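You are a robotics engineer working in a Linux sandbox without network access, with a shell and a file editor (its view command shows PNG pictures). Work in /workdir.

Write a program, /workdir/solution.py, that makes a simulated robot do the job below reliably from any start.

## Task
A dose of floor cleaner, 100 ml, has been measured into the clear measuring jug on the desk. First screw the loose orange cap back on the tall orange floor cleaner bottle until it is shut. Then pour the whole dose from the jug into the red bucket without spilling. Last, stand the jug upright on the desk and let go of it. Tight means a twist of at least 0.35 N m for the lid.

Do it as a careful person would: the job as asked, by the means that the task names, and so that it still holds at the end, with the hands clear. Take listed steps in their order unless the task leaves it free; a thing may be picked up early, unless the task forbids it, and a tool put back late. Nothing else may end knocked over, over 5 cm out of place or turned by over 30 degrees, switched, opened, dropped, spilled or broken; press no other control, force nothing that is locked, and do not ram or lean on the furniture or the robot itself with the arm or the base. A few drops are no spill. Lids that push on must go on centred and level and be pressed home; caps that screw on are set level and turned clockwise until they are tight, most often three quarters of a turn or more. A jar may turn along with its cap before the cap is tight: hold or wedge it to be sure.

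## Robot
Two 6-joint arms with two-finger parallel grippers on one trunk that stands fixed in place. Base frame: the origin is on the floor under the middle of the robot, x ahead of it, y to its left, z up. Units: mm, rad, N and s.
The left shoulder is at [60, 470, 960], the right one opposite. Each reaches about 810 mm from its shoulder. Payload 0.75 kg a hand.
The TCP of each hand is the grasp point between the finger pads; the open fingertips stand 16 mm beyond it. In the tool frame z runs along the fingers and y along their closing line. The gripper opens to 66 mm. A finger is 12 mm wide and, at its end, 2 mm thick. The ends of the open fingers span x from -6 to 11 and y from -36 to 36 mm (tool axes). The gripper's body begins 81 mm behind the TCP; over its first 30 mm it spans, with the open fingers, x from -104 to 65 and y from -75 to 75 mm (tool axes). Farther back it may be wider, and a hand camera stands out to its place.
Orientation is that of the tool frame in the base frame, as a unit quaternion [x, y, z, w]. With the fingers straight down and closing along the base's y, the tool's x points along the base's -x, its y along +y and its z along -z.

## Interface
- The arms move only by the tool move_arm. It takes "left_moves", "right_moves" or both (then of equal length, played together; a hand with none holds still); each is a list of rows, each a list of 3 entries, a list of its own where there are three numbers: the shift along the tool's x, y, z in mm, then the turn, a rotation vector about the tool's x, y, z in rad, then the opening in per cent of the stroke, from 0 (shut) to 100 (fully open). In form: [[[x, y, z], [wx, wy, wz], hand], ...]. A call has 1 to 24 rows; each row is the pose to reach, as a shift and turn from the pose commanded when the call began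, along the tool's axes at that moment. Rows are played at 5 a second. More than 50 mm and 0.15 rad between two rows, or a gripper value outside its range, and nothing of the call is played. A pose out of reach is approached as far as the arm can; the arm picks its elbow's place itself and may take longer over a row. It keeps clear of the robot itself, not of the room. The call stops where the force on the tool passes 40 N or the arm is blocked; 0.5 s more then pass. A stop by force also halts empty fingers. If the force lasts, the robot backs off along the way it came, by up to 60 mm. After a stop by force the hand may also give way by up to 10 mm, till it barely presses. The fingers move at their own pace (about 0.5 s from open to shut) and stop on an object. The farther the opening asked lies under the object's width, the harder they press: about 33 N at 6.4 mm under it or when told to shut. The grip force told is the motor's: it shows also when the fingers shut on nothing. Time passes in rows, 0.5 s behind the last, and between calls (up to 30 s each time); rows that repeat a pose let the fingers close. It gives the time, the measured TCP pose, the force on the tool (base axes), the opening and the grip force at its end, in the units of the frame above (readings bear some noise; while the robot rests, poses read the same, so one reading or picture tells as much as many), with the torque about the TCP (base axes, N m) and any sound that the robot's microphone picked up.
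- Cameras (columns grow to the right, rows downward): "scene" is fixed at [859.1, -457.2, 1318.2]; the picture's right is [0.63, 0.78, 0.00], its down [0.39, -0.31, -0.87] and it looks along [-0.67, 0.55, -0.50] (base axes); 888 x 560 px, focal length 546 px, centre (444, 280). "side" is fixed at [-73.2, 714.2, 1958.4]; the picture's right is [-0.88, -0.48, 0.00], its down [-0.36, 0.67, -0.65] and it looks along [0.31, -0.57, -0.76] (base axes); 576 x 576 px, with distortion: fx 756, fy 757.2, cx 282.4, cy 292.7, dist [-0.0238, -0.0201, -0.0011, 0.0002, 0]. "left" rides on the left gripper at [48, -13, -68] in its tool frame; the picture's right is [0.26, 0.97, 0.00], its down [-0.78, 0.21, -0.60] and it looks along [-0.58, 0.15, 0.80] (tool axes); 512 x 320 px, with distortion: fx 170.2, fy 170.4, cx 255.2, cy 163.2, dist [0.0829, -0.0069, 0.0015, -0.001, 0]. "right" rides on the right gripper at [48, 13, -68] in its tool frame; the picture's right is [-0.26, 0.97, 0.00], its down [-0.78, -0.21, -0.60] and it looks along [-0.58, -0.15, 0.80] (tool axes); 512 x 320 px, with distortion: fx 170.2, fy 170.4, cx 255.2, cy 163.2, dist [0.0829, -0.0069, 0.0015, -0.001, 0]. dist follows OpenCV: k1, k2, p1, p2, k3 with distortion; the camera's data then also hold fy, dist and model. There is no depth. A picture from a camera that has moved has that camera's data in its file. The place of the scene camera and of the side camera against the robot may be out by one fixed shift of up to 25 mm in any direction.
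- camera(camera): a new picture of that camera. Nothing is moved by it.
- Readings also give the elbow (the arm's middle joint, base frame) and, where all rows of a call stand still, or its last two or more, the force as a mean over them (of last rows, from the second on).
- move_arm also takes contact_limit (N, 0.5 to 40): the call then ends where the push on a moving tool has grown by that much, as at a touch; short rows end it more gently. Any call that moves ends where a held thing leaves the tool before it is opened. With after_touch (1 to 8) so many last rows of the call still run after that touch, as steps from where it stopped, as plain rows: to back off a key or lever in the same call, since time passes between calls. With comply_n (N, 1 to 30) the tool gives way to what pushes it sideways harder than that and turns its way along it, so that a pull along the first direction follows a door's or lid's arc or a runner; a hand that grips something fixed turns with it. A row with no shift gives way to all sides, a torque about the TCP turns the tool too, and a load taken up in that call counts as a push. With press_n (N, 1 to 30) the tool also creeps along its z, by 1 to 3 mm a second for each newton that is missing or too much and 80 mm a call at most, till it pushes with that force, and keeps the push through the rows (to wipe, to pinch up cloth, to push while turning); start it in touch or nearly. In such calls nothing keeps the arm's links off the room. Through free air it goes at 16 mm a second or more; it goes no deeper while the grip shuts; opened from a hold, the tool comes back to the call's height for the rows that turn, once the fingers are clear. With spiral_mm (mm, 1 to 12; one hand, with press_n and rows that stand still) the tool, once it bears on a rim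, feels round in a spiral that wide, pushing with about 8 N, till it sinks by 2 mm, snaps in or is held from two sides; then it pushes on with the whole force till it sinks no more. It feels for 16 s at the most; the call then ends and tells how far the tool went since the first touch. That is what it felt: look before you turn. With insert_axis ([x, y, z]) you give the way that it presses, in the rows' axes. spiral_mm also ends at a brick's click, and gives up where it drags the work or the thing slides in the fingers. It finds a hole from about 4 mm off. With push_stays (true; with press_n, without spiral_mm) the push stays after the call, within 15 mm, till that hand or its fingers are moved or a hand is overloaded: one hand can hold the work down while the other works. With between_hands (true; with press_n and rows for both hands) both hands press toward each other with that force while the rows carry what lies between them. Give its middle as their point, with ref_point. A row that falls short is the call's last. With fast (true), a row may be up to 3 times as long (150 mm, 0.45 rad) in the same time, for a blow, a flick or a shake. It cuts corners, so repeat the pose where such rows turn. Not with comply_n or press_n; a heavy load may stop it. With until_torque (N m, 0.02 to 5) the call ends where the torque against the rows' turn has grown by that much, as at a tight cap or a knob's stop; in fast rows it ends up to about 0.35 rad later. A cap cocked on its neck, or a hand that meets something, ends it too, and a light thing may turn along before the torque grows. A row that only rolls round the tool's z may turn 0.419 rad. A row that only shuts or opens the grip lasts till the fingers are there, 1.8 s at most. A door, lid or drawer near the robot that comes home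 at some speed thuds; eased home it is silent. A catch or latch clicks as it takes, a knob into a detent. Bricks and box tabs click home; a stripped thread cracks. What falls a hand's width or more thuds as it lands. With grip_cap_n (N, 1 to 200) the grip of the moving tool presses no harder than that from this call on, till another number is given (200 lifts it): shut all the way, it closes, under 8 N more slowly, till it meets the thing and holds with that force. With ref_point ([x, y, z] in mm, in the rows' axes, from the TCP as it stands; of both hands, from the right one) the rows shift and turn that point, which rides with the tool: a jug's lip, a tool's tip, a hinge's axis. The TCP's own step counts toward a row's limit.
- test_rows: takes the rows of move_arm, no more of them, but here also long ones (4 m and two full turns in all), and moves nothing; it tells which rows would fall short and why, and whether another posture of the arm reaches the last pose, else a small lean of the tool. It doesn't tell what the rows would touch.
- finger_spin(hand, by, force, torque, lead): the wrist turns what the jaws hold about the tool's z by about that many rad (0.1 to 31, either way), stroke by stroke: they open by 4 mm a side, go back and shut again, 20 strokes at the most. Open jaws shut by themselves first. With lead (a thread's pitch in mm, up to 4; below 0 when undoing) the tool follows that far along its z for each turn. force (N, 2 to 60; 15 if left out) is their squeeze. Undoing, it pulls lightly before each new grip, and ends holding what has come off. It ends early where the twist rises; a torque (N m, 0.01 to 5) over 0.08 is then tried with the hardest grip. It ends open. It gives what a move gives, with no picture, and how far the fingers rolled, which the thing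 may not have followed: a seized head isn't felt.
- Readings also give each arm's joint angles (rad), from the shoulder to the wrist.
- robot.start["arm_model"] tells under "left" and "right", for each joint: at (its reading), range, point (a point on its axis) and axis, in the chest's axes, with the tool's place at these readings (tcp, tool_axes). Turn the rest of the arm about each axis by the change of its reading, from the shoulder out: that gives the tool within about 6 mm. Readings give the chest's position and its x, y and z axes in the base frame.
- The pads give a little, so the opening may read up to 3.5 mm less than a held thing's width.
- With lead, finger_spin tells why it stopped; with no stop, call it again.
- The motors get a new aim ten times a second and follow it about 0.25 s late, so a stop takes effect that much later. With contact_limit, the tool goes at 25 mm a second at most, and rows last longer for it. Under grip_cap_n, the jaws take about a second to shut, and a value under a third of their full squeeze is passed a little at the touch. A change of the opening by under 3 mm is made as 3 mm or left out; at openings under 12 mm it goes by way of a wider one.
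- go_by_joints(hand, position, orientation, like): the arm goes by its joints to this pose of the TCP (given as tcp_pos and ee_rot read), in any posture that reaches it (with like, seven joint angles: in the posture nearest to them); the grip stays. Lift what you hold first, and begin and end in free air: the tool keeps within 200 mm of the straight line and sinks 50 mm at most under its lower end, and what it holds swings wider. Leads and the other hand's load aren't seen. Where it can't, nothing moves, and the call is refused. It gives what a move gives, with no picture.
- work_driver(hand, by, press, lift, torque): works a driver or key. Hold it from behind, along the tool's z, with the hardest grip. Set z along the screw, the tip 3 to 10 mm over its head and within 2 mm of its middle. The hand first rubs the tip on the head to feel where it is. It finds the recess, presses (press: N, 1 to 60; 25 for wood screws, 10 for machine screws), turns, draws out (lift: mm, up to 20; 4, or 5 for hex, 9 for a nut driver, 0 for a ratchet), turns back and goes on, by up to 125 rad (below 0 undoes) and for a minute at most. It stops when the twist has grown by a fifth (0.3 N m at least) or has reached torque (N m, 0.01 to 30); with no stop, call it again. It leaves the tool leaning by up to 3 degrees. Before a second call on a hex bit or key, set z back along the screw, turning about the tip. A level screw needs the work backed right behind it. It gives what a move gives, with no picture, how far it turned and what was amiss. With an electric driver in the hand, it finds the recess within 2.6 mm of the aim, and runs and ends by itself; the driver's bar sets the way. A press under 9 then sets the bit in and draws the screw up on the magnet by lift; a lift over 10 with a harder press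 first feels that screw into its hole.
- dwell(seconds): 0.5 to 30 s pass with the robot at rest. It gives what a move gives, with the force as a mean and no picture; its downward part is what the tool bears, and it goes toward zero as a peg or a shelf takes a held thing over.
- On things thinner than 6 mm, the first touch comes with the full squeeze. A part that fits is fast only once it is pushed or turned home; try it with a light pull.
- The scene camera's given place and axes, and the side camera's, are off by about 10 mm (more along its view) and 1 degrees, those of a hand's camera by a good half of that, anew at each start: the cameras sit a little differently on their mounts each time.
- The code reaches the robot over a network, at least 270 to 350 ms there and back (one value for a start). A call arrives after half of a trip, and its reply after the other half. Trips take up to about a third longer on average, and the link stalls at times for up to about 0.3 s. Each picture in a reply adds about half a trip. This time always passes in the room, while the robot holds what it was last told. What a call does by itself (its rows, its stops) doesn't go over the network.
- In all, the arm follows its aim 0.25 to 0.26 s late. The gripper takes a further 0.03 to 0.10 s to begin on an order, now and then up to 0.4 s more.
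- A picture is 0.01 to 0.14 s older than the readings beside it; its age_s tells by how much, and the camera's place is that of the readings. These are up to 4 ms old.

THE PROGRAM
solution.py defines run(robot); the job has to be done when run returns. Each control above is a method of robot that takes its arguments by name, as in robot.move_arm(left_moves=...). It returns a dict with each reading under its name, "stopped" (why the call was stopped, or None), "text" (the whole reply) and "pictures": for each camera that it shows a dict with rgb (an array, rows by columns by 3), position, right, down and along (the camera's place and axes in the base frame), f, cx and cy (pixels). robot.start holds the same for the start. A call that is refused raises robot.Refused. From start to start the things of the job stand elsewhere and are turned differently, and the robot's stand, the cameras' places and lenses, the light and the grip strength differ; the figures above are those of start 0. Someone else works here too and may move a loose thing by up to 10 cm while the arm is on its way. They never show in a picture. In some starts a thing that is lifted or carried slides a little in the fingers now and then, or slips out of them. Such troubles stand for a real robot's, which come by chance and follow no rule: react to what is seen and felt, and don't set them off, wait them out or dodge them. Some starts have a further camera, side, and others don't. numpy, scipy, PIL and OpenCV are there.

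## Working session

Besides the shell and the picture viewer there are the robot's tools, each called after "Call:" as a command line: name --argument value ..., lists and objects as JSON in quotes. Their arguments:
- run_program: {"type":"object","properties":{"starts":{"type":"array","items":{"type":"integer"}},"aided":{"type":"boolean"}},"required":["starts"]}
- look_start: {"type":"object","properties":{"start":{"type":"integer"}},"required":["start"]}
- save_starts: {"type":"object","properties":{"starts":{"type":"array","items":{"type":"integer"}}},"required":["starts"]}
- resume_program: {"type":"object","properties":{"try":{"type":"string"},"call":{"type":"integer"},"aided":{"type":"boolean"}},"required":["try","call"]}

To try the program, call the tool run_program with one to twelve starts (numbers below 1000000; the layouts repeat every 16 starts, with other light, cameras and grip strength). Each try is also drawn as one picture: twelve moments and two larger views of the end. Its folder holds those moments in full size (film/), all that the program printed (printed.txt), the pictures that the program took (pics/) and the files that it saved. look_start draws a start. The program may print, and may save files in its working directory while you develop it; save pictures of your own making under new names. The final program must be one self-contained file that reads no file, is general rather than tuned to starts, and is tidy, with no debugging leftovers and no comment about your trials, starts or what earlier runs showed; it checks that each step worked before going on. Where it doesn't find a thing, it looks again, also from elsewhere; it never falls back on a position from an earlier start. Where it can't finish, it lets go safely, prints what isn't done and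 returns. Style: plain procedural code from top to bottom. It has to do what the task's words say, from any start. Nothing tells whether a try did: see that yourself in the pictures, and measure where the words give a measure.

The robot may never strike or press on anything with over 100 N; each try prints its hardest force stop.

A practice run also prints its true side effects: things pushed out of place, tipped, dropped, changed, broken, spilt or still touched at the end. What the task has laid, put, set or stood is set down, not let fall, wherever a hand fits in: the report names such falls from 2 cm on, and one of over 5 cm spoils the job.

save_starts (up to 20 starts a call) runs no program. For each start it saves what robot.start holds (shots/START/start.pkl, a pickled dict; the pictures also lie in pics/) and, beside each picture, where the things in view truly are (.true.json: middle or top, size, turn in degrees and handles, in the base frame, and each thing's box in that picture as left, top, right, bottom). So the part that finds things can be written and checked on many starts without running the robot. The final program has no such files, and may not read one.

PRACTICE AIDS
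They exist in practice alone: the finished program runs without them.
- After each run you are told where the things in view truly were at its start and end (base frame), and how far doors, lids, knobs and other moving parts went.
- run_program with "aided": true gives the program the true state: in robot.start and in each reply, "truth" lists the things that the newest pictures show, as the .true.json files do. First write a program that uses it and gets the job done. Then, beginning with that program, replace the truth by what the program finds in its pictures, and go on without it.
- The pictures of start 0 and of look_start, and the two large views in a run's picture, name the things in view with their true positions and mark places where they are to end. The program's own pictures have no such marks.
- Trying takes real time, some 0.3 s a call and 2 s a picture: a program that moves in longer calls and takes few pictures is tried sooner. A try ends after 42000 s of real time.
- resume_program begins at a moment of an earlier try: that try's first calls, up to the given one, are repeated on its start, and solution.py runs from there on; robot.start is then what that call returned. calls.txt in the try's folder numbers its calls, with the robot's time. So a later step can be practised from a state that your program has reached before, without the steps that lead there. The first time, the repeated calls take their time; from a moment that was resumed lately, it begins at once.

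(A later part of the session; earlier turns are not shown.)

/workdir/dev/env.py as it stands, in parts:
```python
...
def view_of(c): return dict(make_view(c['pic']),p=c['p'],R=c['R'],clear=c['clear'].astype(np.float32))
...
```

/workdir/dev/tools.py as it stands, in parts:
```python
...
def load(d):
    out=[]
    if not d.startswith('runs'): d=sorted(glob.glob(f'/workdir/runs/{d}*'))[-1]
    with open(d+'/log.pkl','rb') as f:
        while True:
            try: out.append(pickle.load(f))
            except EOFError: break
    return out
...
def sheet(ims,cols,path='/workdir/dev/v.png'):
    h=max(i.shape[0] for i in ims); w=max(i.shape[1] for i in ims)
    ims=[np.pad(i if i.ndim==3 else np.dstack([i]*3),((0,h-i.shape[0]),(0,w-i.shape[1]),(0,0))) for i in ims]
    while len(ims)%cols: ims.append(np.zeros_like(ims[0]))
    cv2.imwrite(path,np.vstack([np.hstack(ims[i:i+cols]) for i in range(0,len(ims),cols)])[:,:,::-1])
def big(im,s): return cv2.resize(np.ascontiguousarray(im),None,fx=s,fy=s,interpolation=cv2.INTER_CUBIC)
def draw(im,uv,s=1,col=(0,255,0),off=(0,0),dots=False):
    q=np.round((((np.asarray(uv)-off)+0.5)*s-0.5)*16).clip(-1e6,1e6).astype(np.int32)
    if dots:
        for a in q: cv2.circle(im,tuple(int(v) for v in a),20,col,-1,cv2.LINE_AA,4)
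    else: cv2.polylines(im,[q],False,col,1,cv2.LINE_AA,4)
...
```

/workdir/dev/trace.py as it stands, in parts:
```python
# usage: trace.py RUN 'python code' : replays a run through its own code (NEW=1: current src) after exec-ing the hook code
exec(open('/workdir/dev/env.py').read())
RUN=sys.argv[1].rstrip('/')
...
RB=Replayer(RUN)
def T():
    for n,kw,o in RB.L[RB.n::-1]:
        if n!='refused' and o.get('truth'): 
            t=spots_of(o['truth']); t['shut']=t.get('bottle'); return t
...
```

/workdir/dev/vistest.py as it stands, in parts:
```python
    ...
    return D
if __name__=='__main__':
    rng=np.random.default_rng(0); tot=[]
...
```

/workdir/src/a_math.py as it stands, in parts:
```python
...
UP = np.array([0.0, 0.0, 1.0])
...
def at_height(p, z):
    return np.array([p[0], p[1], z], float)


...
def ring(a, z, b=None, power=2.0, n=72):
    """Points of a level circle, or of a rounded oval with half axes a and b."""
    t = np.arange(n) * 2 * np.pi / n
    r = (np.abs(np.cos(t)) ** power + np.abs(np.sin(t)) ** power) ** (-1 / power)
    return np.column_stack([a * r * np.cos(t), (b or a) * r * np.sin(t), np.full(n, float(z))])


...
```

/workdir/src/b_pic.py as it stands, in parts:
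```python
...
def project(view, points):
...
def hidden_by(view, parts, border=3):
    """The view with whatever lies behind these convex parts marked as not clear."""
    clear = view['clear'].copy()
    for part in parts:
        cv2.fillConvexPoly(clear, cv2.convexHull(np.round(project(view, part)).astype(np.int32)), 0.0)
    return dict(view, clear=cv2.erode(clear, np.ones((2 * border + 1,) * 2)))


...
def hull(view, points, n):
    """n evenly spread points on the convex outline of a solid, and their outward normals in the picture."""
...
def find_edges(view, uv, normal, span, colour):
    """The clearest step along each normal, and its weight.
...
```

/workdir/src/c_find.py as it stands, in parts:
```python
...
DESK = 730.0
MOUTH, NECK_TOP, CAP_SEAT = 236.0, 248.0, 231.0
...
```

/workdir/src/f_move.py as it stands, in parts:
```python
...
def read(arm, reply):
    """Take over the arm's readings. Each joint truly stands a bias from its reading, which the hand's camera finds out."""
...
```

```bash
cd /workdir && cat > /tmp/h.py <<'E'
_fs=find_shift; _fn=find_neck; C={}; AR=[]
def find_neck(right,R): AR[:]=[right]; return _fn(right,R)
def find_shift(view,points,colour,reach):
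    if colour=='warm':
        C.clear(); a=AR[0]; t={t['name']:t for t in RB.L[RB.n][2]['truth']}
        C.update(run=RUN,n=RB.n,pic=RB.L[RB.n][2]['pictures']['right'],p=view['p'],R=view['R'],clear=view['clear']>.5,cap=points,ap=a['p'],aR=a['R'],load=dict(a['load'],trail=None,p=a['load']['p'].copy()),things={k:v.copy() for k,v in a['things'].items()},lid=np.array(t['lid']['centre']),bottle=T()['bottle'])
        pickle.dump(C,open('/workdir/dev/necks/%s_%d.pkl'%(RUN.split('/')[-1],RB.n),'wb'))
    return _fs(view,points,colour,reach)
def tighten_cap(r,l): raise StopIteration('x')
E
cp /tmp/h.py dev/hook_necks.py; mkdir -p dev/necks; for r in runs/035_start{0,6,10,12,13,14,25} runs/034_start{2,6,7,8,9,11}; do python3 dev/trace.py $r "exec(open('/tmp/h.py').read())" >/dev/null 2>&1 & [ $(jobs -r | wc -l) -ge 2 ] && wait -n; done; wait; ls dev/necks | wc -l
cat > dev/necktest.py <<'E'
exec(open('/workdir/dev/env.py').read())
CS=[pickle.load(open(f,'rb')) for f in sorted(glob.glob('/workdir/dev/necks/*.pkl'))]
def evaluate(methods,show=None):
    ims=[]; E={m:[] for m in methods}
    for c in CS:
        v=view_of(c); Rl=c['aR']@c['load']['R']; cap0=c['ap']+c['aR']@c['load']['p']+Rl@(12*UP); neck=at_height(c['things']['bottle'],DESK+NECK_TOP)
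        true=at_height(c['bottle'],978)-c['lid']; o='%-14s'%(c['run'][7:].replace('start',''))
        for m,f in methods.items():
            s,d=f(v,c,neck); e=(neck+d-cap0-s-true)@c['aR'] if s is not None and d is not None else np.full(3,99.); E[m].append(e)
            o+=' | %s %s'%(m,str(e.round().astype(int).tolist()).replace(' ',''))
            if m==show and e[0]!=99:
                im=big(v['image'].astype(np.uint8)[30:270,160:400],1.5); draw(im,project(v,neck+d+ring(16.5,MOUTH-NECK_TOP)[::2]),1.5,off=(160,30),dots=True); draw(im,project(v,hull(v,c['cap']+s,50)[0]),1.5,(255,0,255),off=(160,30),dots=True); ims.append(im)
        print(o)
    for m in E: e=np.array(E[m]); print(m,'median',np.median(e,0).round(1),'sd',e.std(0).round(1))
    if ims: sheet(ims[-16:],4)
Z=np.zeros(3)
def cap_old(v,c): return find_shift(v,c['cap'],'warm',9)
def mouth_old(v,c,neck,s,r=9): return find_shift(hidden_by(v,[c['cap']+s],1),neck+ring(16.5,MOUTH-NECK_TOP),'dark',r)
if __name__=='__main__':
    evaluate(dict(none=lambda v,c,n:(Z,Z),cap=lambda v,c,n:(cap_old(v,c),Z),both=lambda v,c,n:(s:=cap_old(v,c),mouth_old(v,c,n,s))),'both')
E
python3 dev/necktest.py
```

```text
15
4_11           | none [1,0,-1] | cap [0,0,0] | both [0,-1,4]
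4_2            | none [-1,0,-1] | cap [4,2,-7] | both [4,2,-6]
4_2            | none [-1,0,-1] | cap [6,2,-7] | both [5,2,-6]
4_2            | none [-1,0,0] | cap [3,0,-4] | both [3,0,-4]
4_6            | none [2,1,-6] | cap [2,0,-7] | both [1,1,-3]
4_7            | none [2,0,-2] | cap [1,-1,0] | both [0,-1,4]
4_8            | none [-1,0,-2] | cap [0,-1,1] | both [0,-1,4]
4_9            | none [2,2,-4] | cap [1,2,-3] | both [0,2,0]
5_0            | none [2,3,-5] | cap [1,3,-4] | both [0,2,1]
5_10           | none [1,2,-5] | cap [1,2,-4] | both [-1,1,3]
5_12           | none [2,1,-5] | cap [2,1,-5] | both [1,1,2]
5_13           | none [0,1,-1] | cap [0,1,0] | both [-1,1,2]
5_14           | none [3,3,-6] | cap [3,3,-7] | both [1,1,1]
5_25           | none [1,1,-1] | cap [-1,1,1] | both [-2,0,3]
5_6            | none [-1,-1,-3] | cap [-1,-2,0] | both [-1,-2,5]
none median [ 0.9  0.9 -2.2] sd [1.3 1.3 2. ]
cap median [ 1.1  0.8 -3.9] sd [1.8 1.4 3.1]
both median [0.2 0.7 1.8] sd [1.9 1.4 3.6]
```

View /workdir/dev/v.png

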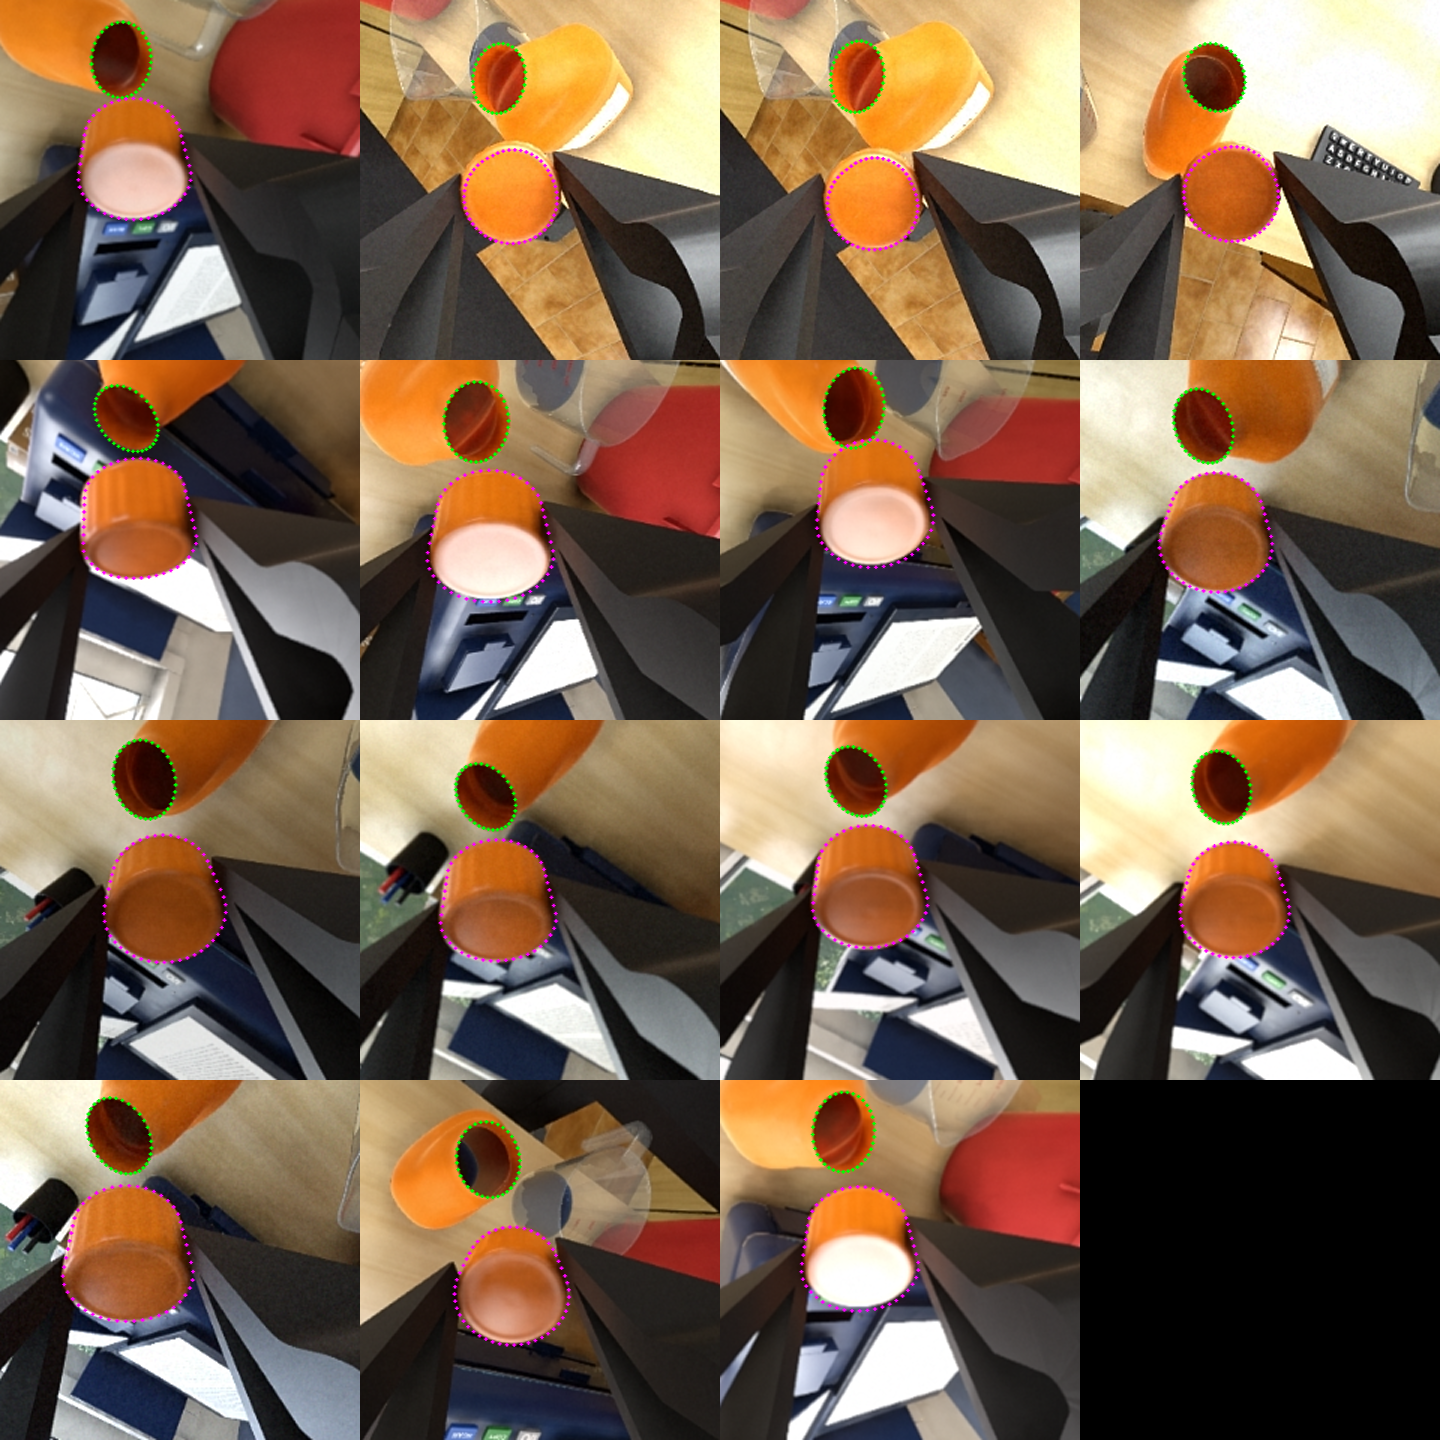

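```bash
cd /workdir && cat > /tmp/t.py <<'E'
__name__='x'; exec(open('/workdir/dev/necktest.py').read())
def cap_slide(v,c,pre=0,mode='image'):
    down=-c['aR']@c['load']['R']@UP; sl=np.arange(-4,17.); sc=[]
    for s in sl:
        rim,nr=hull(v,c['cap']+(s-pre)*down,72); uv=project(v,rim)
        edge,w=find_edges(v,uv,nr,4,mode if mode!='image' else None)
        sc.append(np.mean(w*np.exp(-np.sum((edge-uv)**2,1)/4))-0.004*abs(s))
    return (sl[np.argmax(sc)]-pre)*down
def both(**k):
    def f(v,c,n): s=cap_slide(v,c,**k); return s,mouth_old(v,c,n,s)
    return f
evaluate(dict(mouth=lambda v,c,n:(Z,mouth_old(v,c,n,Z)),any=both(),any10=both(pre=10),warm=both(mode='warm'),warm10=both(mode='warm',pre=10)))
E
python3 /tmp/t.py
```

```text
4_11           | mouth [1,-1,3] | any [1,-1,2] | any10 [1,-1,2] | warm [1,-1,2] | warm10 [1,-1,2]
4_2            | mouth [-1,0,0] | any [0,0,-2] | any10 [0,0,-2] | warm [0,0,-2] | warm10 [0,0,-2]
4_2            | mouth [-2,0,0] | any [-2,0,0] | any10 [-2,0,0] | warm [-2,0,0] | warm10 [-2,0,0]
4_2            | mouth [0,-1,0] | any [1,-1,-2] | any10 [1,-1,-2] | warm [0,-1,-1] | warm10 [0,-1,-1]
4_6            | mouth [1,2,-3] | any [1,2,-3] | any10 [1,2,-3] | warm [1,2,-3] | warm10 [1,2,-3]
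4_7            | mouth [1,-1,2] | any [1,-1,2] | any10 [1,-1,2] | warm [1,-1,2] | warm10 [1,-1,2]
4_8            | mouth [-1,0,1] | any [-1,0,3] | any10 [-1,0,3] | warm [0,0,4] | warm10 [0,0,4]
4_9            | mouth [1,2,0] | any [1,2,-1] | any10 [1,2,-1] | warm [1,2,0] | warm10 [1,2,0]
5_0            | mouth [1,3,0] | any [1,3,1] | any10 [1,3,1] | warm [1,3,1] | warm10 [1,3,1]
5_10           | mouth [-1,1,3] | any [-1,1,3] | any10 [-1,1,3] | warm [-1,1,4] | warm10 [-1,1,4]
5_12           | mouth [0,1,1] | any [0,1,1] | any10 [0,1,1] | warm [0,1,1] | warm10 [0,1,1]
5_13           | mouth [0,1,0] | any [0,1,1] | any10 [0,1,1] | warm [0,1,1] | warm10 [0,1,1]
5_14           | mouth [2,2,2] | any [1,2,1] | any10 [1,2,1] | warm [1,2,1] | warm10 [1,2,1]
5_25           | mouth [0,0,1] | any [0,0,1] | any10 [0,0,1] | warm [0,0,2] | warm10 [0,0,2]
5_6            | mouth [-1,-1,2] | any [-1,-1,2] | any10 [-1,-1,2] | warm [-1,-1,3] | warm10 [-1,-1,3]
mouth median [-0.1  0.4  1.3] sd [0.9 1.2 1.4]
any median [0.5 0.4 1.3] sd [0.8 1.2 1.8]
any10 median [0.5 0.4 1.3] sd [0.8 1.2 1.8]
warm median [0.3 0.4 1.3] sd [0.8 1.2 1.9]
warm10 median [0.3 0.4 1.3] sd [0.8 1.2 1.9]
```

```bash
cd /workdir; wc -l src/*.py; cat src/a_math.py src/b_pic.py
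```

```text
   84 src/a_math.py
   95 src/b_pic.py
  216 src/c_find.py
  102 src/d_kin.py
  300 src/e_plan.py
  154 src/f_move.py
  176 src/g_look.py
  305 src/h_job.py
 1432 total
"""Screw the cap on the cleaner bottle, pour the jug into the bucket and stand the jug back on the desk.

Lengths are in mm and angles in rad. A pose is a pair (position, rotation matrix) in the base frame.
"""
from itertools import product
from operator import itemgetter

import cv2
import numpy as np
from scipy.linalg import block_diag
from scipy.ndimage import uniform_filter1d
from scipy.spatial.distance import cdist
from scipy.spatial.transform import Rotation

UP = np.array([0.0, 0.0, 1.0])


class Failed(Exception):
    """A step went wrong in a way that it cannot put right by itself."""


# ---------------------------------------------------------------- small geometry

def unit(v):
    return np.asarray(v, float) / np.maximum(np.linalg.norm(v, axis=-1, keepdims=True), 1e-9)


def wrap(angle):
    return (angle + np.pi) % (2 * np.pi) - np.pi


def heading(v):
    return np.arctan2(v[..., 1], v[..., 0])


def toward(angle):
    return np.array([np.cos(angle), np.sin(angle), 0.0])


def at_height(p, z):
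    return np.array([p[0], p[1], z], float)


def rot(vector):
    return Rotation.from_rotvec(vector).as_matrix()


def rot_vector(R):
    return Rotation.from_matrix(R).as_rotvec()


def rot_y(angle):
    return rot(np.multiply.outer(angle, [0.0, 1.0, 0.0]))


def rot_z(angle):
    return rot(np.multiply.outer(angle, UP))


def ring(a, z, b=None, power=2.0, n=72):
    """Points of a level circle, or of a rounded oval with half axes a and b."""
    t = np.arange(n) * 2 * np.pi / n
    r = (np.abs(np.cos(t)) ** power + np.abs(np.sin(t)) ** power) ** (-1 / power)
    return np.column_stack([a * r * np.cos(t), (b or a) * r * np.sin(t), np.full(n, float(z))])


def solve(residual, x, prior, doubt):
    """Robust Gauss-Newton fit from x, with a prior of covariance doubt; residuals are in units of their noise.

    Gives the fit and its covariance."""
    root = np.linalg.cholesky(doubt)
    for _ in range(3):
        r = residual(x)
        J = np.column_stack([(residual(x + 1e-3 * d) - r) * 1e3 for d in root.T])
        w = 1 / (1 + (r / 2) ** 2)
        gain = root @ np.linalg.inv(J.T @ (J * w[:, None]) + np.eye(len(x)))
        x = x - gain @ (J.T @ (w * r) + np.linalg.solve(root, x - prior))
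    return x, gain @ root.T


def variances(*sigmas):
    return np.diag(np.square(sigmas))


# ---------------------------------------------------------------- pictures

def make_view(picture):
    """A picture with its camera model and maps of how orange, red and blue each pixel is."""
    u, _, vt = np.linalg.svd(np.column_stack([picture['right'], picture['down'], picture['along']]))
    image = picture['rgb'].astype(np.float32)
    r, g, b = cv2.split(cv2.GaussianBlur(image, (0, 0), 0.7) + 6)
    warm, yellow, cold = (r - g) / (r + g), (g - b) / (g + b), (b - r) / (b + r)
    orange = np.clip(np.minimum((warm - 0.12) / 0.15, (yellow - 0.18) / 0.25), 0, 1)
    return dict(image=image, p=np.array(picture['position'], float), R=u @ vt,
                focal=np.array([picture['f'], picture.get('fy', picture['f'])]),
                centre=np.array([picture['cx'], picture['cy']]), dist=np.array(picture.get('dist', np.zeros(5)), float),
                orange=orange, labelled=cv2.morphologyEx(orange, cv2.MORPH_CLOSE, np.ones((7, 7))),
                red=np.clip(np.minimum((warm - 0.2) / 0.2, (0.28 - yellow) / 0.15), 0, 1),
                blue=np.interp(cold, [-0.25, -0.05, 0.15], [0, 0.4, 1]).astype(np.float32),
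                warm=np.clip((warm - 0.06) / 0.2, 0, 1), redness=1.4 * (image[..., 0] - image[..., 1]),
                dark=1 - np.sqrt(image.max(2) / 255), grey=np.log(r + g + b + 57),
                haze=np.log(b + 20) - 0.6 * np.log(r + 20), clear=np.pad(np.ones_like(r)[3:-3, 3:-3], 3))


def project(view, points):
    X = (points - view['p']) @ view['R']
    depth = np.maximum(X[..., 2], 0.35 * np.hypot(X[..., 0], X[..., 1]) + 1e-6)
    x, y = X[..., 0] / depth, X[..., 1] / depth
    k1, k2, p1, p2, k3 = view['dist']
    q = np.minimum(x * x + y * y, 4)
    s = 1 + q * (k1 + q * (k2 + q * k3))
    return view['centre'] + view['focal'] * np.stack([x * s + 2 * p1 * x * y + p2 * (q + 2 * x * x),
                                                      y * s + 2 * p2 * x * y + p1 * (q + 2 * y * y)], -1)


def sample(image, uv):
    flat = uv.reshape(-1, 2).astype(np.float32)
    block = np.resize(flat, (len(flat) // 1000 + 1, 1000, 2))
    values = cv2.remap(image, block, None, cv2.INTER_LINEAR, borderMode=cv2.BORDER_REPLICATE)
    return values.reshape((-1,) + image.shape[2:])[:len(flat)].reshape(uv.shape[:-1] + image.shape[2:])


def hidden_by(view, parts, border=3):
    """The view with whatever lies behind these convex parts marked as not clear."""
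    clear = view['clear'].copy()
    for part in parts:
        cv2.fillConvexPoly(clear, cv2.convexHull(np.round(project(view, part)).astype(np.int32)), 0.0)
    return dict(view, clear=cv2.erode(clear, np.ones((2 * border + 1,) * 2)))


def normals(uv, ahead):
    along = unit(ahead - uv)
    return np.stack([along[..., 1], -along[..., 0]], -1)


def hull(view, points, n):
    """n evenly spread points on the convex outline of a solid, and their outward normals in the picture."""
    uv = project(view, points)
    k = cv2.convexHull(uv.astype(np.float32), returnPoints=False, clockwise=False)[:, 0]
    k = np.r_[k, k[0]]
    length = np.r_[0, np.cumsum(np.linalg.norm(np.diff(uv[k], axis=0), axis=1) + 1e-9)]
    s = (np.arange(n) + 0.5) / n * length[-1]
    i = np.searchsorted(length, s) - 1
    share = ((s - length[i]) / (length[i + 1] - length[i]))[:, None]
    return points[k[i]] * (1 - share) + points[k[i + 1]] * share, normals(uv[k[i]], uv[k[i + 1]])


def outline(view, parts, n):
    """The outline of several convex parts taken together."""
    hulls = [hull(view, part, n) for part in parts]
    points, normal = np.vstack([h[0] for h in hulls]), np.vstack([h[1] for h in hulls])
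    uv = project(view, points)
    depth = ((uv * normal).sum(1) - uv @ normal.T).reshape(len(uv), len(parts), n).min(2)
    outer = depth.max(1) < 0.3
    return points[outer], normal[outer]


def find_edges(view, uv, normal, span, colour):
    """The clearest step along each normal, and its weight.

    With a colour, only steps out of that colour count; 'glint' asks for a thin bright line instead."""
    t = np.arange(-span - 1.5, span + 1.51, 0.25)
    line = uv[:, None] + normal[:, None] * t[:, None]
    profile = np.atleast_3d(sample(view['redness' if colour == 'warm' else 'image'], line))
    step = np.linalg.norm(profile[:, 2:-10] - profile[:, 10:-2], axis=2)
    if colour == 'glint':
        step = (profile[:, 6:-6] - np.maximum(profile[:, :-12], profile[:, 12:])).sum(2).clip(0)
    elif colour:
        inner, outer = (np.maximum(sample(view[colour], line), sample(view[colour], line + d * normal[:, None]))
                        for d in (-2, 2))
        step *= np.clip(3 * (inner[:, :-12] - outer[:, 12:]), 0, 1)
    t = t[6:-6]
    k, top = step.argmax(1), step.max(1)
    w = np.maximum(step - 0.7 * top[:, None], 0) * (np.abs(t - t[k][:, None]) < 2) + 1e-9
    edge = uv + normal * ((w * t).sum(1) / w.sum(1))[:, None]
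    clear = (sample(view['clear'], uv) > 0.9) & (sample(view['clear'], edge) > 0.9)
    return edge, np.clip((top - 6) / 20, 0, 1) * (k > 0) * (k < len(t) - 1) * clear
```

```bash
cd /workdir; cat src/c_find.py
```

```text
# ---------------------------------------------------------------- finding the things

DESK = 730.0
MOUTH, NECK_TOP, CAP_SEAT = 236.0, 248.0, 231.0
CAP_HEIGHT, JUG_HEIGHT, BUCKET_HEIGHT = 24.0, 145.0, 265.0
BOTTLE_RINGS = [ring(a, MOUTH - depth, b, power) for depth, a, b, power in (
    (236, 43.5, 25.2, 2.6), (228, 48.9, 30.2, 2.6), (84, 49.2, 30.5, 2.6), (71, 47.9, 28.8, 2.6), (56, 42.2, 25.2, 2.5),
    (37, 30.1, 21.8, 2.3), (24, 22.7, 18.5, 2.1), (12, 16.5, 16.5, 2), (0, 16.5, 16.5, 2))]
HANDLE = np.array([[-r, 0, z] for r, z in ((67, 135), (73, 135), (79, 134), (85, 132), (90, 129), (94, 123), (96, 115),
                                           (97, 104), (97, 92), (97, 80), (97, 68), (97, 56), (97, 45))])
SPOUT = np.array([[r, 0, JUG_HEIGHT] for r in (62, 65, 68)])
JUG_WALL = np.vstack([ring(47, 0), ring(58, JUG_HEIGHT)])
JUG_RIM = ring(58, JUG_HEIGHT)[6:-5]
HEADINGS = np.radians(np.arange(0, 360, 2))
SOLIDS = dict(
    bucket=[np.vstack([ring(97, 0), ring(119, 252)]), np.vstack([ring(129.5, 252), ring(129.5, 262)])],
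    bottle=[np.vstack(BOTTLE_RINGS[a:b]) for a, b in ((0, 6), (5, 8), (7, 9))],
    cap=[np.vstack([ring(19, 0), ring(19, 22), ring(17.5, CAP_HEIGHT)])],
    jug=[np.vstack([ring(46.2, 2), ring(48.4, 17.5)])])
SOLIDS['shut'] = [*SOLIDS['bottle'][:2], SOLIDS['cap'][0] + CAP_SEAT * UP]
OVAL, LOW = ('bottle', 'shut'), ('cap', 'jug')
COLOUR = dict(bucket='red', bottle='labelled', cap='orange', jug='blue', shut='labelled')
EDGE_COLOUR = dict(COLOUR, cap='warm')
ALIKE = 9  # so many neighbouring edge points err alike, and count as one
KNOWN_DOUBT, NEW_DOUBT = variances(4, 4, 0.12), variances(120, 120, 1.0)


def standing(points, spot):
    """Points of a thing's model when it stands on the desk at spot = (x, y, turn)."""
    c, s = np.cos(spot[2]), np.sin(spot[2])
    return points @ np.array([[c, s, 0], [-s, c, 0], [0, 0, 1]]) + [spot[0], spot[1], DESK]


def solid(name, spot):
    return [standing(part, spot) for part in SOLIDS[name]]


def fill(view, name, spot, shifts):
    """For each shift of a thing from its spot: how well its colour fills its outline and ends there, and how much of it is in view."""
    points, normal = outline(view, solid(name, spot), 30)
    inset = normal * np.maximum(1.8, 5 * view['focal'][0] / np.linalg.norm(points - view['p'], axis=1))[:, None]
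    uv = project(view, points + shifts[:, None])
    clear, colour = sample(view['clear'], uv), view[COLOUR[name]]
    inner = (sample(colour, uv - inset) + sample(colour, uv - 2.2 * inset)) / 2
    return (clear * (inner - sample(colour, uv + inset))).mean(1), clear.mean(1)


def level_shifts(radius, step):
    steps = np.arange(-radius, radius + 1, step)
    return np.array(list(product(steps, steps, [0.0])))


def search(view, name, near, radius, turns, step):
    """The best spot for a thing within radius of near, after its score."""
    shifts, found = level_shifts(radius, step), []
    for turn in turns:
        filled, clear = fill(view, name, (*near[:2], turn), shifts)
        score = filled / np.maximum(clear, 0.6)
        found.append((score.max(), np.r_[near[:2] + shifts[score.argmax(), :2], turn]))
    return max(found, key=itemgetter(0))


def search_desk(view, name):
    """Search all of the desk that the arms can work on."""
    turns = np.arange(8 if name in OVAL else 1) * np.pi / 8
    tiles = product(range(260, 561, 100), range(-400, 401, 100))
    spot = max((search(view, name, tile, 50, turns[::2], 7) for tile in tiles), key=itemgetter(0))[1]
    return search(view, name, spot, 12, turns, 3)


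def placed(view, fix):
    """The view with its camera shifted by fix[:3] and turned by fix[3:]."""
    return dict(view, p=view['p'] + fix[:3], R=rot(fix[3:]) @ view['R'])


def edge_model(view, name, spot):
    """Model points of a thing's edges in this view, with their normals and the colour that ends there."""
    points, normal = outline(view, solid(name, spot), 50 if name in OVAL else 90)
    edges = [((points - [spot[0], spot[1], DESK]) @ rot_z(spot[2]), normal, EDGE_COLOUR[name])]
    above, rim, colour = view['p'][2] - DESK - MOUTH, None, None
    if name == 'bottle' and above > 30:
        rim = ring(15.4 if above < 160 else 16.5, MOUTH)  # from close by, the inner edge of the rim is the clearer one
    elif name == 'jug' and np.linalg.norm(view['p'] - at_height(spot, DESK + JUG_HEIGHT)) < 230:
        rim, colour = JUG_RIM, 'glint'
    if rim is not None:
        uv = project(view, standing(rim, spot))
        edges.append((rim, normals(uv, uv + np.gradient(uv, axis=0)), colour))
    return edges


def fit(view, spots, known, doubt, start):
    """Fit the camera's fix, which has the covariance doubt, and the things' spots to the edges in the picture.

    Gives the fix, its covariance, the spots and, for each thing, the shares of its edges that are in view and that matched."""
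    names = list(spots)
    prior = np.concatenate([np.zeros(6), *spots.values()])
    doubt = block_diag(doubt, *(KNOWN_DOUBT if name in known else NEW_DOUBT for name in names))
    x = np.r_[start, prior[6:]]

    def where(x, k, points):
        return standing(points, x[6 + 3 * k:9 + 3 * k])

    def misses(x):
        camera = placed(view, x[:6])
        return np.concatenate([((project(camera, where(x, k, points)) - edge) * normal).sum(1)
                               for k, points, normal, edge in found]) / noise

    for span in (10, 7, 5, 3, 3, 3):
        seen, found, facts = placed(view, x[:6]), [], []
        for k, name in enumerate(names):
            for points, normal, colour in edge_model(seen, name, x[6 + 3 * k:9 + 3 * k]):
                uv, per_mm = project(seen, where(x, k, points)), view['focal'][0] / np.linalg.norm(where(x, k, points) - seen['p'], axis=1)
                edge, weight = find_edges(view, uv, normal, span, colour)
                found.append((k, points, normal, edge))
                facts.append([np.full(len(uv), k), sample(view['clear'], uv), weight, np.hypot(0.15 * span, 0.5 * per_mm)])
        owner, clear, weight, noise = np.hstack(facts)
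        x, left_over = solve(lambda x: misses(x) * weight, x, prior, doubt / ALIKE)
    matched = (np.abs(misses(x)) < 2) & (weight > 0)
    return (x[:6], ALIKE * left_over[:6, :6], {name: x[6 + 3 * k:9 + 3 * k] for k, name in enumerate(names)},
            {name: (clear[owner == k].mean(), matched[owner == k].mean()) for k, name in enumerate(names)})


def find_shift(view, points, colour, reach):
    """How far a small round solid, seen from close by, is from where these points have it. None if it is not there."""
    rim, normal = hull(view, points, 72)
    steps, fits = np.arange(-reach, reach + 0.1, 1.5), []

    def misses(shift):
        return ((project(view, rim + shift) - edge) * normal).sum(1)

    for depth in steps[::2]:
        shifts = np.array(list(product(steps, steps, [depth]))) @ view['R'].T
        uv = project(view, rim + shifts[:, None])
        step = sample(view[colour], uv - 1.5 * normal) - sample(view[colour], uv + 1.5 * normal)
        shift = shifts[(sample(view['clear'], uv) * np.sqrt(step.clip(0))).sum(1).argmax()]
        for span in (3, 2, 2):
            edge, weight = find_edges(view, project(view, rim + shift), normal, span, colour)
            shift = solve(lambda shift: misses(shift) * weight / (0.2 * span), shift, np.zeros(3), np.eye(3) * (reach / 3) ** 2)[0]
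        fits.append((np.mean(weight * np.exp(-misses(shift) ** 2)) - 0.03 * np.sum((shift / reach) ** 2), shift))
    match, shift = max(fits, key=itemgetter(0))
    return shift if match > 0.15 else None


def find_slide(view, rim, way):
    """How far a clear rim, seen from close by as a thin line, has slid along the way from where these points have it."""
    slides = np.arange(-12.0, 46.0)
    uv = project(view, rim + slides[:, None, None] * way)
    along = np.gradient(uv, axis=1)
    length = np.minimum(np.linalg.norm(along, axis=2), 6) * sample(view['clear'], uv)
    across = np.multiply.outer(np.arange(-5, 6), normals(uv, uv + along))
    profile = uniform_filter1d(sample(view['grey'], uv + across), 11, axis=2, mode='wrap')
    ridge = np.abs(2 * profile[2:-2] - profile[:-4] - profile[4:]).max(0).clip(0, 0.2)
    return slides[((np.sqrt(ridge) * length).sum(1) / length.sum(1).clip(200)).argmax()]


def handle_votes(view, spots):
    """Votes for and against each heading of the jug, by the faint ridge of haze that its handle and spout make."""
    spot, votes = spots['jug'], 0.0
    nearer = [name for name in spots if name not in LOW and np.linalg.norm(spots[name][:2] - view['p'][:2])
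              < np.linalg.norm(spot[:2] - view['p'][:2]) + 30]
    clear = hidden_by(view, [part for name in nearer for part in solid(name, spots[name])], 1)['clear']
    clear *= 0.35 + 0.65 * hidden_by(view, [standing(JUG_WALL, spot)], 0)['clear']
    for middle in (HANDLE[:6], HANDLE[6:], SPOUT):
        points = np.array([standing(middle, (*spot[:2], turn)) for turn in HEADINGS])
        uv, scale = project(view, points), view['focal'][0] / ((points - view['p']) @ view['R'][:, 2]).clip(20)
        along = np.gradient(uv, axis=1)
        across = normals(uv, uv + along) * scale[..., None]
        slack = np.array([0.0] if middle is SPOUT else [-4.0, 0.0, 4.0])
        places = uv + np.multiply.outer(np.add.outer([0, 16, -16], slack), across)
        haze = sample(view['haze'], places)
        left, right = haze[0] - haze[1:]
        on_liquid = sample(view['blue'], places[1:]).min(0) > 0.7
        ridge = np.where(on_liquid, np.minimum(np.abs(left), np.abs(right)) * (left * right > 0), np.minimum(left, right))
        weight = np.minimum(np.linalg.norm(along, axis=2) / (4 * scale), 1) * sample(clear, places[0]) * sample(view['clear'], places).min(0)
        votes = votes + (((np.clip(ridge / 0.06, 0, 1) - 0.3) * weight).sum(2) - np.abs(slack)[:, None] / 16).max(0)
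    return votes


def jug_heading(votes):
    """The heading of the jug's spout that has the most votes, and its lead over the other headings."""
    apart = wrap(HEADINGS - HEADINGS[votes.argmax()])
    weight = np.maximum(votes - votes.max() + 0.25 * np.ptp(votes), 0) * (np.abs(apart) < 0.25) + 1e-9 * (apart == 0)
    return wrap(HEADINGS[votes.argmax()] + apart @ weight / weight.sum()), votes.max() - votes[np.abs(apart) > 0.4].max()


def match_things(view, known, wanted, doubt, tip):
    """Search and fit the things, beginning with the camera tipped by so much. Gives the match and what find_things gives."""
    spots, start = dict(known), np.r_[0, 0, 0, tip]
    if known:
        spread = np.sqrt(max(doubt[0, 0], doubt[1, 1]) + 200 ** 2 * max(doubt[3, 3], doubt[4, 4]) + KNOWN_DOUBT[0, 0])
        shifts = level_shifts(min(3 * spread, 75), 3)
        score = sum(fill(placed(view, start), name, spot, shifts)[0] for name, spot in known.items())
        start[:3] = -shifts[(score - 0.02 * np.sum((shifts / spread) ** 2, 1)).argmax()]
    for name in sorted(wanted, key=lambda name: name in LOW):
        tall = [part for other in spots if name in LOW and other not in LOW for part in solid(other, spots[other])]
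        score, spot = search_desk(hidden_by(placed(view, start), tall, 1), name)
        if score > 0.38:
            spots[name] = spot
    while spots:
        fix, left_over, fitted, shares = fit(view, spots, known, doubt, start)
        match = {name: matched / max(in_view, 0.2 if name in known else 0.4) for name, (in_view, matched) in shares.items()}
        worst = min(match, key=match.get)
        if match[worst] > 0.4:
            return sum(np.sqrt(matched) for _, matched in shares.values()) - 0.02 * fix @ np.linalg.solve(doubt, fix), fix, left_over, fitted
        del spots[worst]
    return -np.inf, np.zeros(6), doubt, {}


def find_things(view, known, wanted, doubt):
    """Find the known things near their spots, which tells where the camera truly is, and the wanted ones anywhere on the desk.

    Gives the camera's fix, its covariance and the spots of the things found."""
    tips = [(0, 0, 0)] + [(0.045, 0, 0), (-0.045, 0, 0), (0, 0.045, 0), (0, -0.045, 0)] * int(doubt[3, 3] + doubt[4, 4] > 0.03 ** 2)
    return max((match_things(view, known, wanted, doubt, tip) for tip in tips), key=itemgetter(0))[1:]
```

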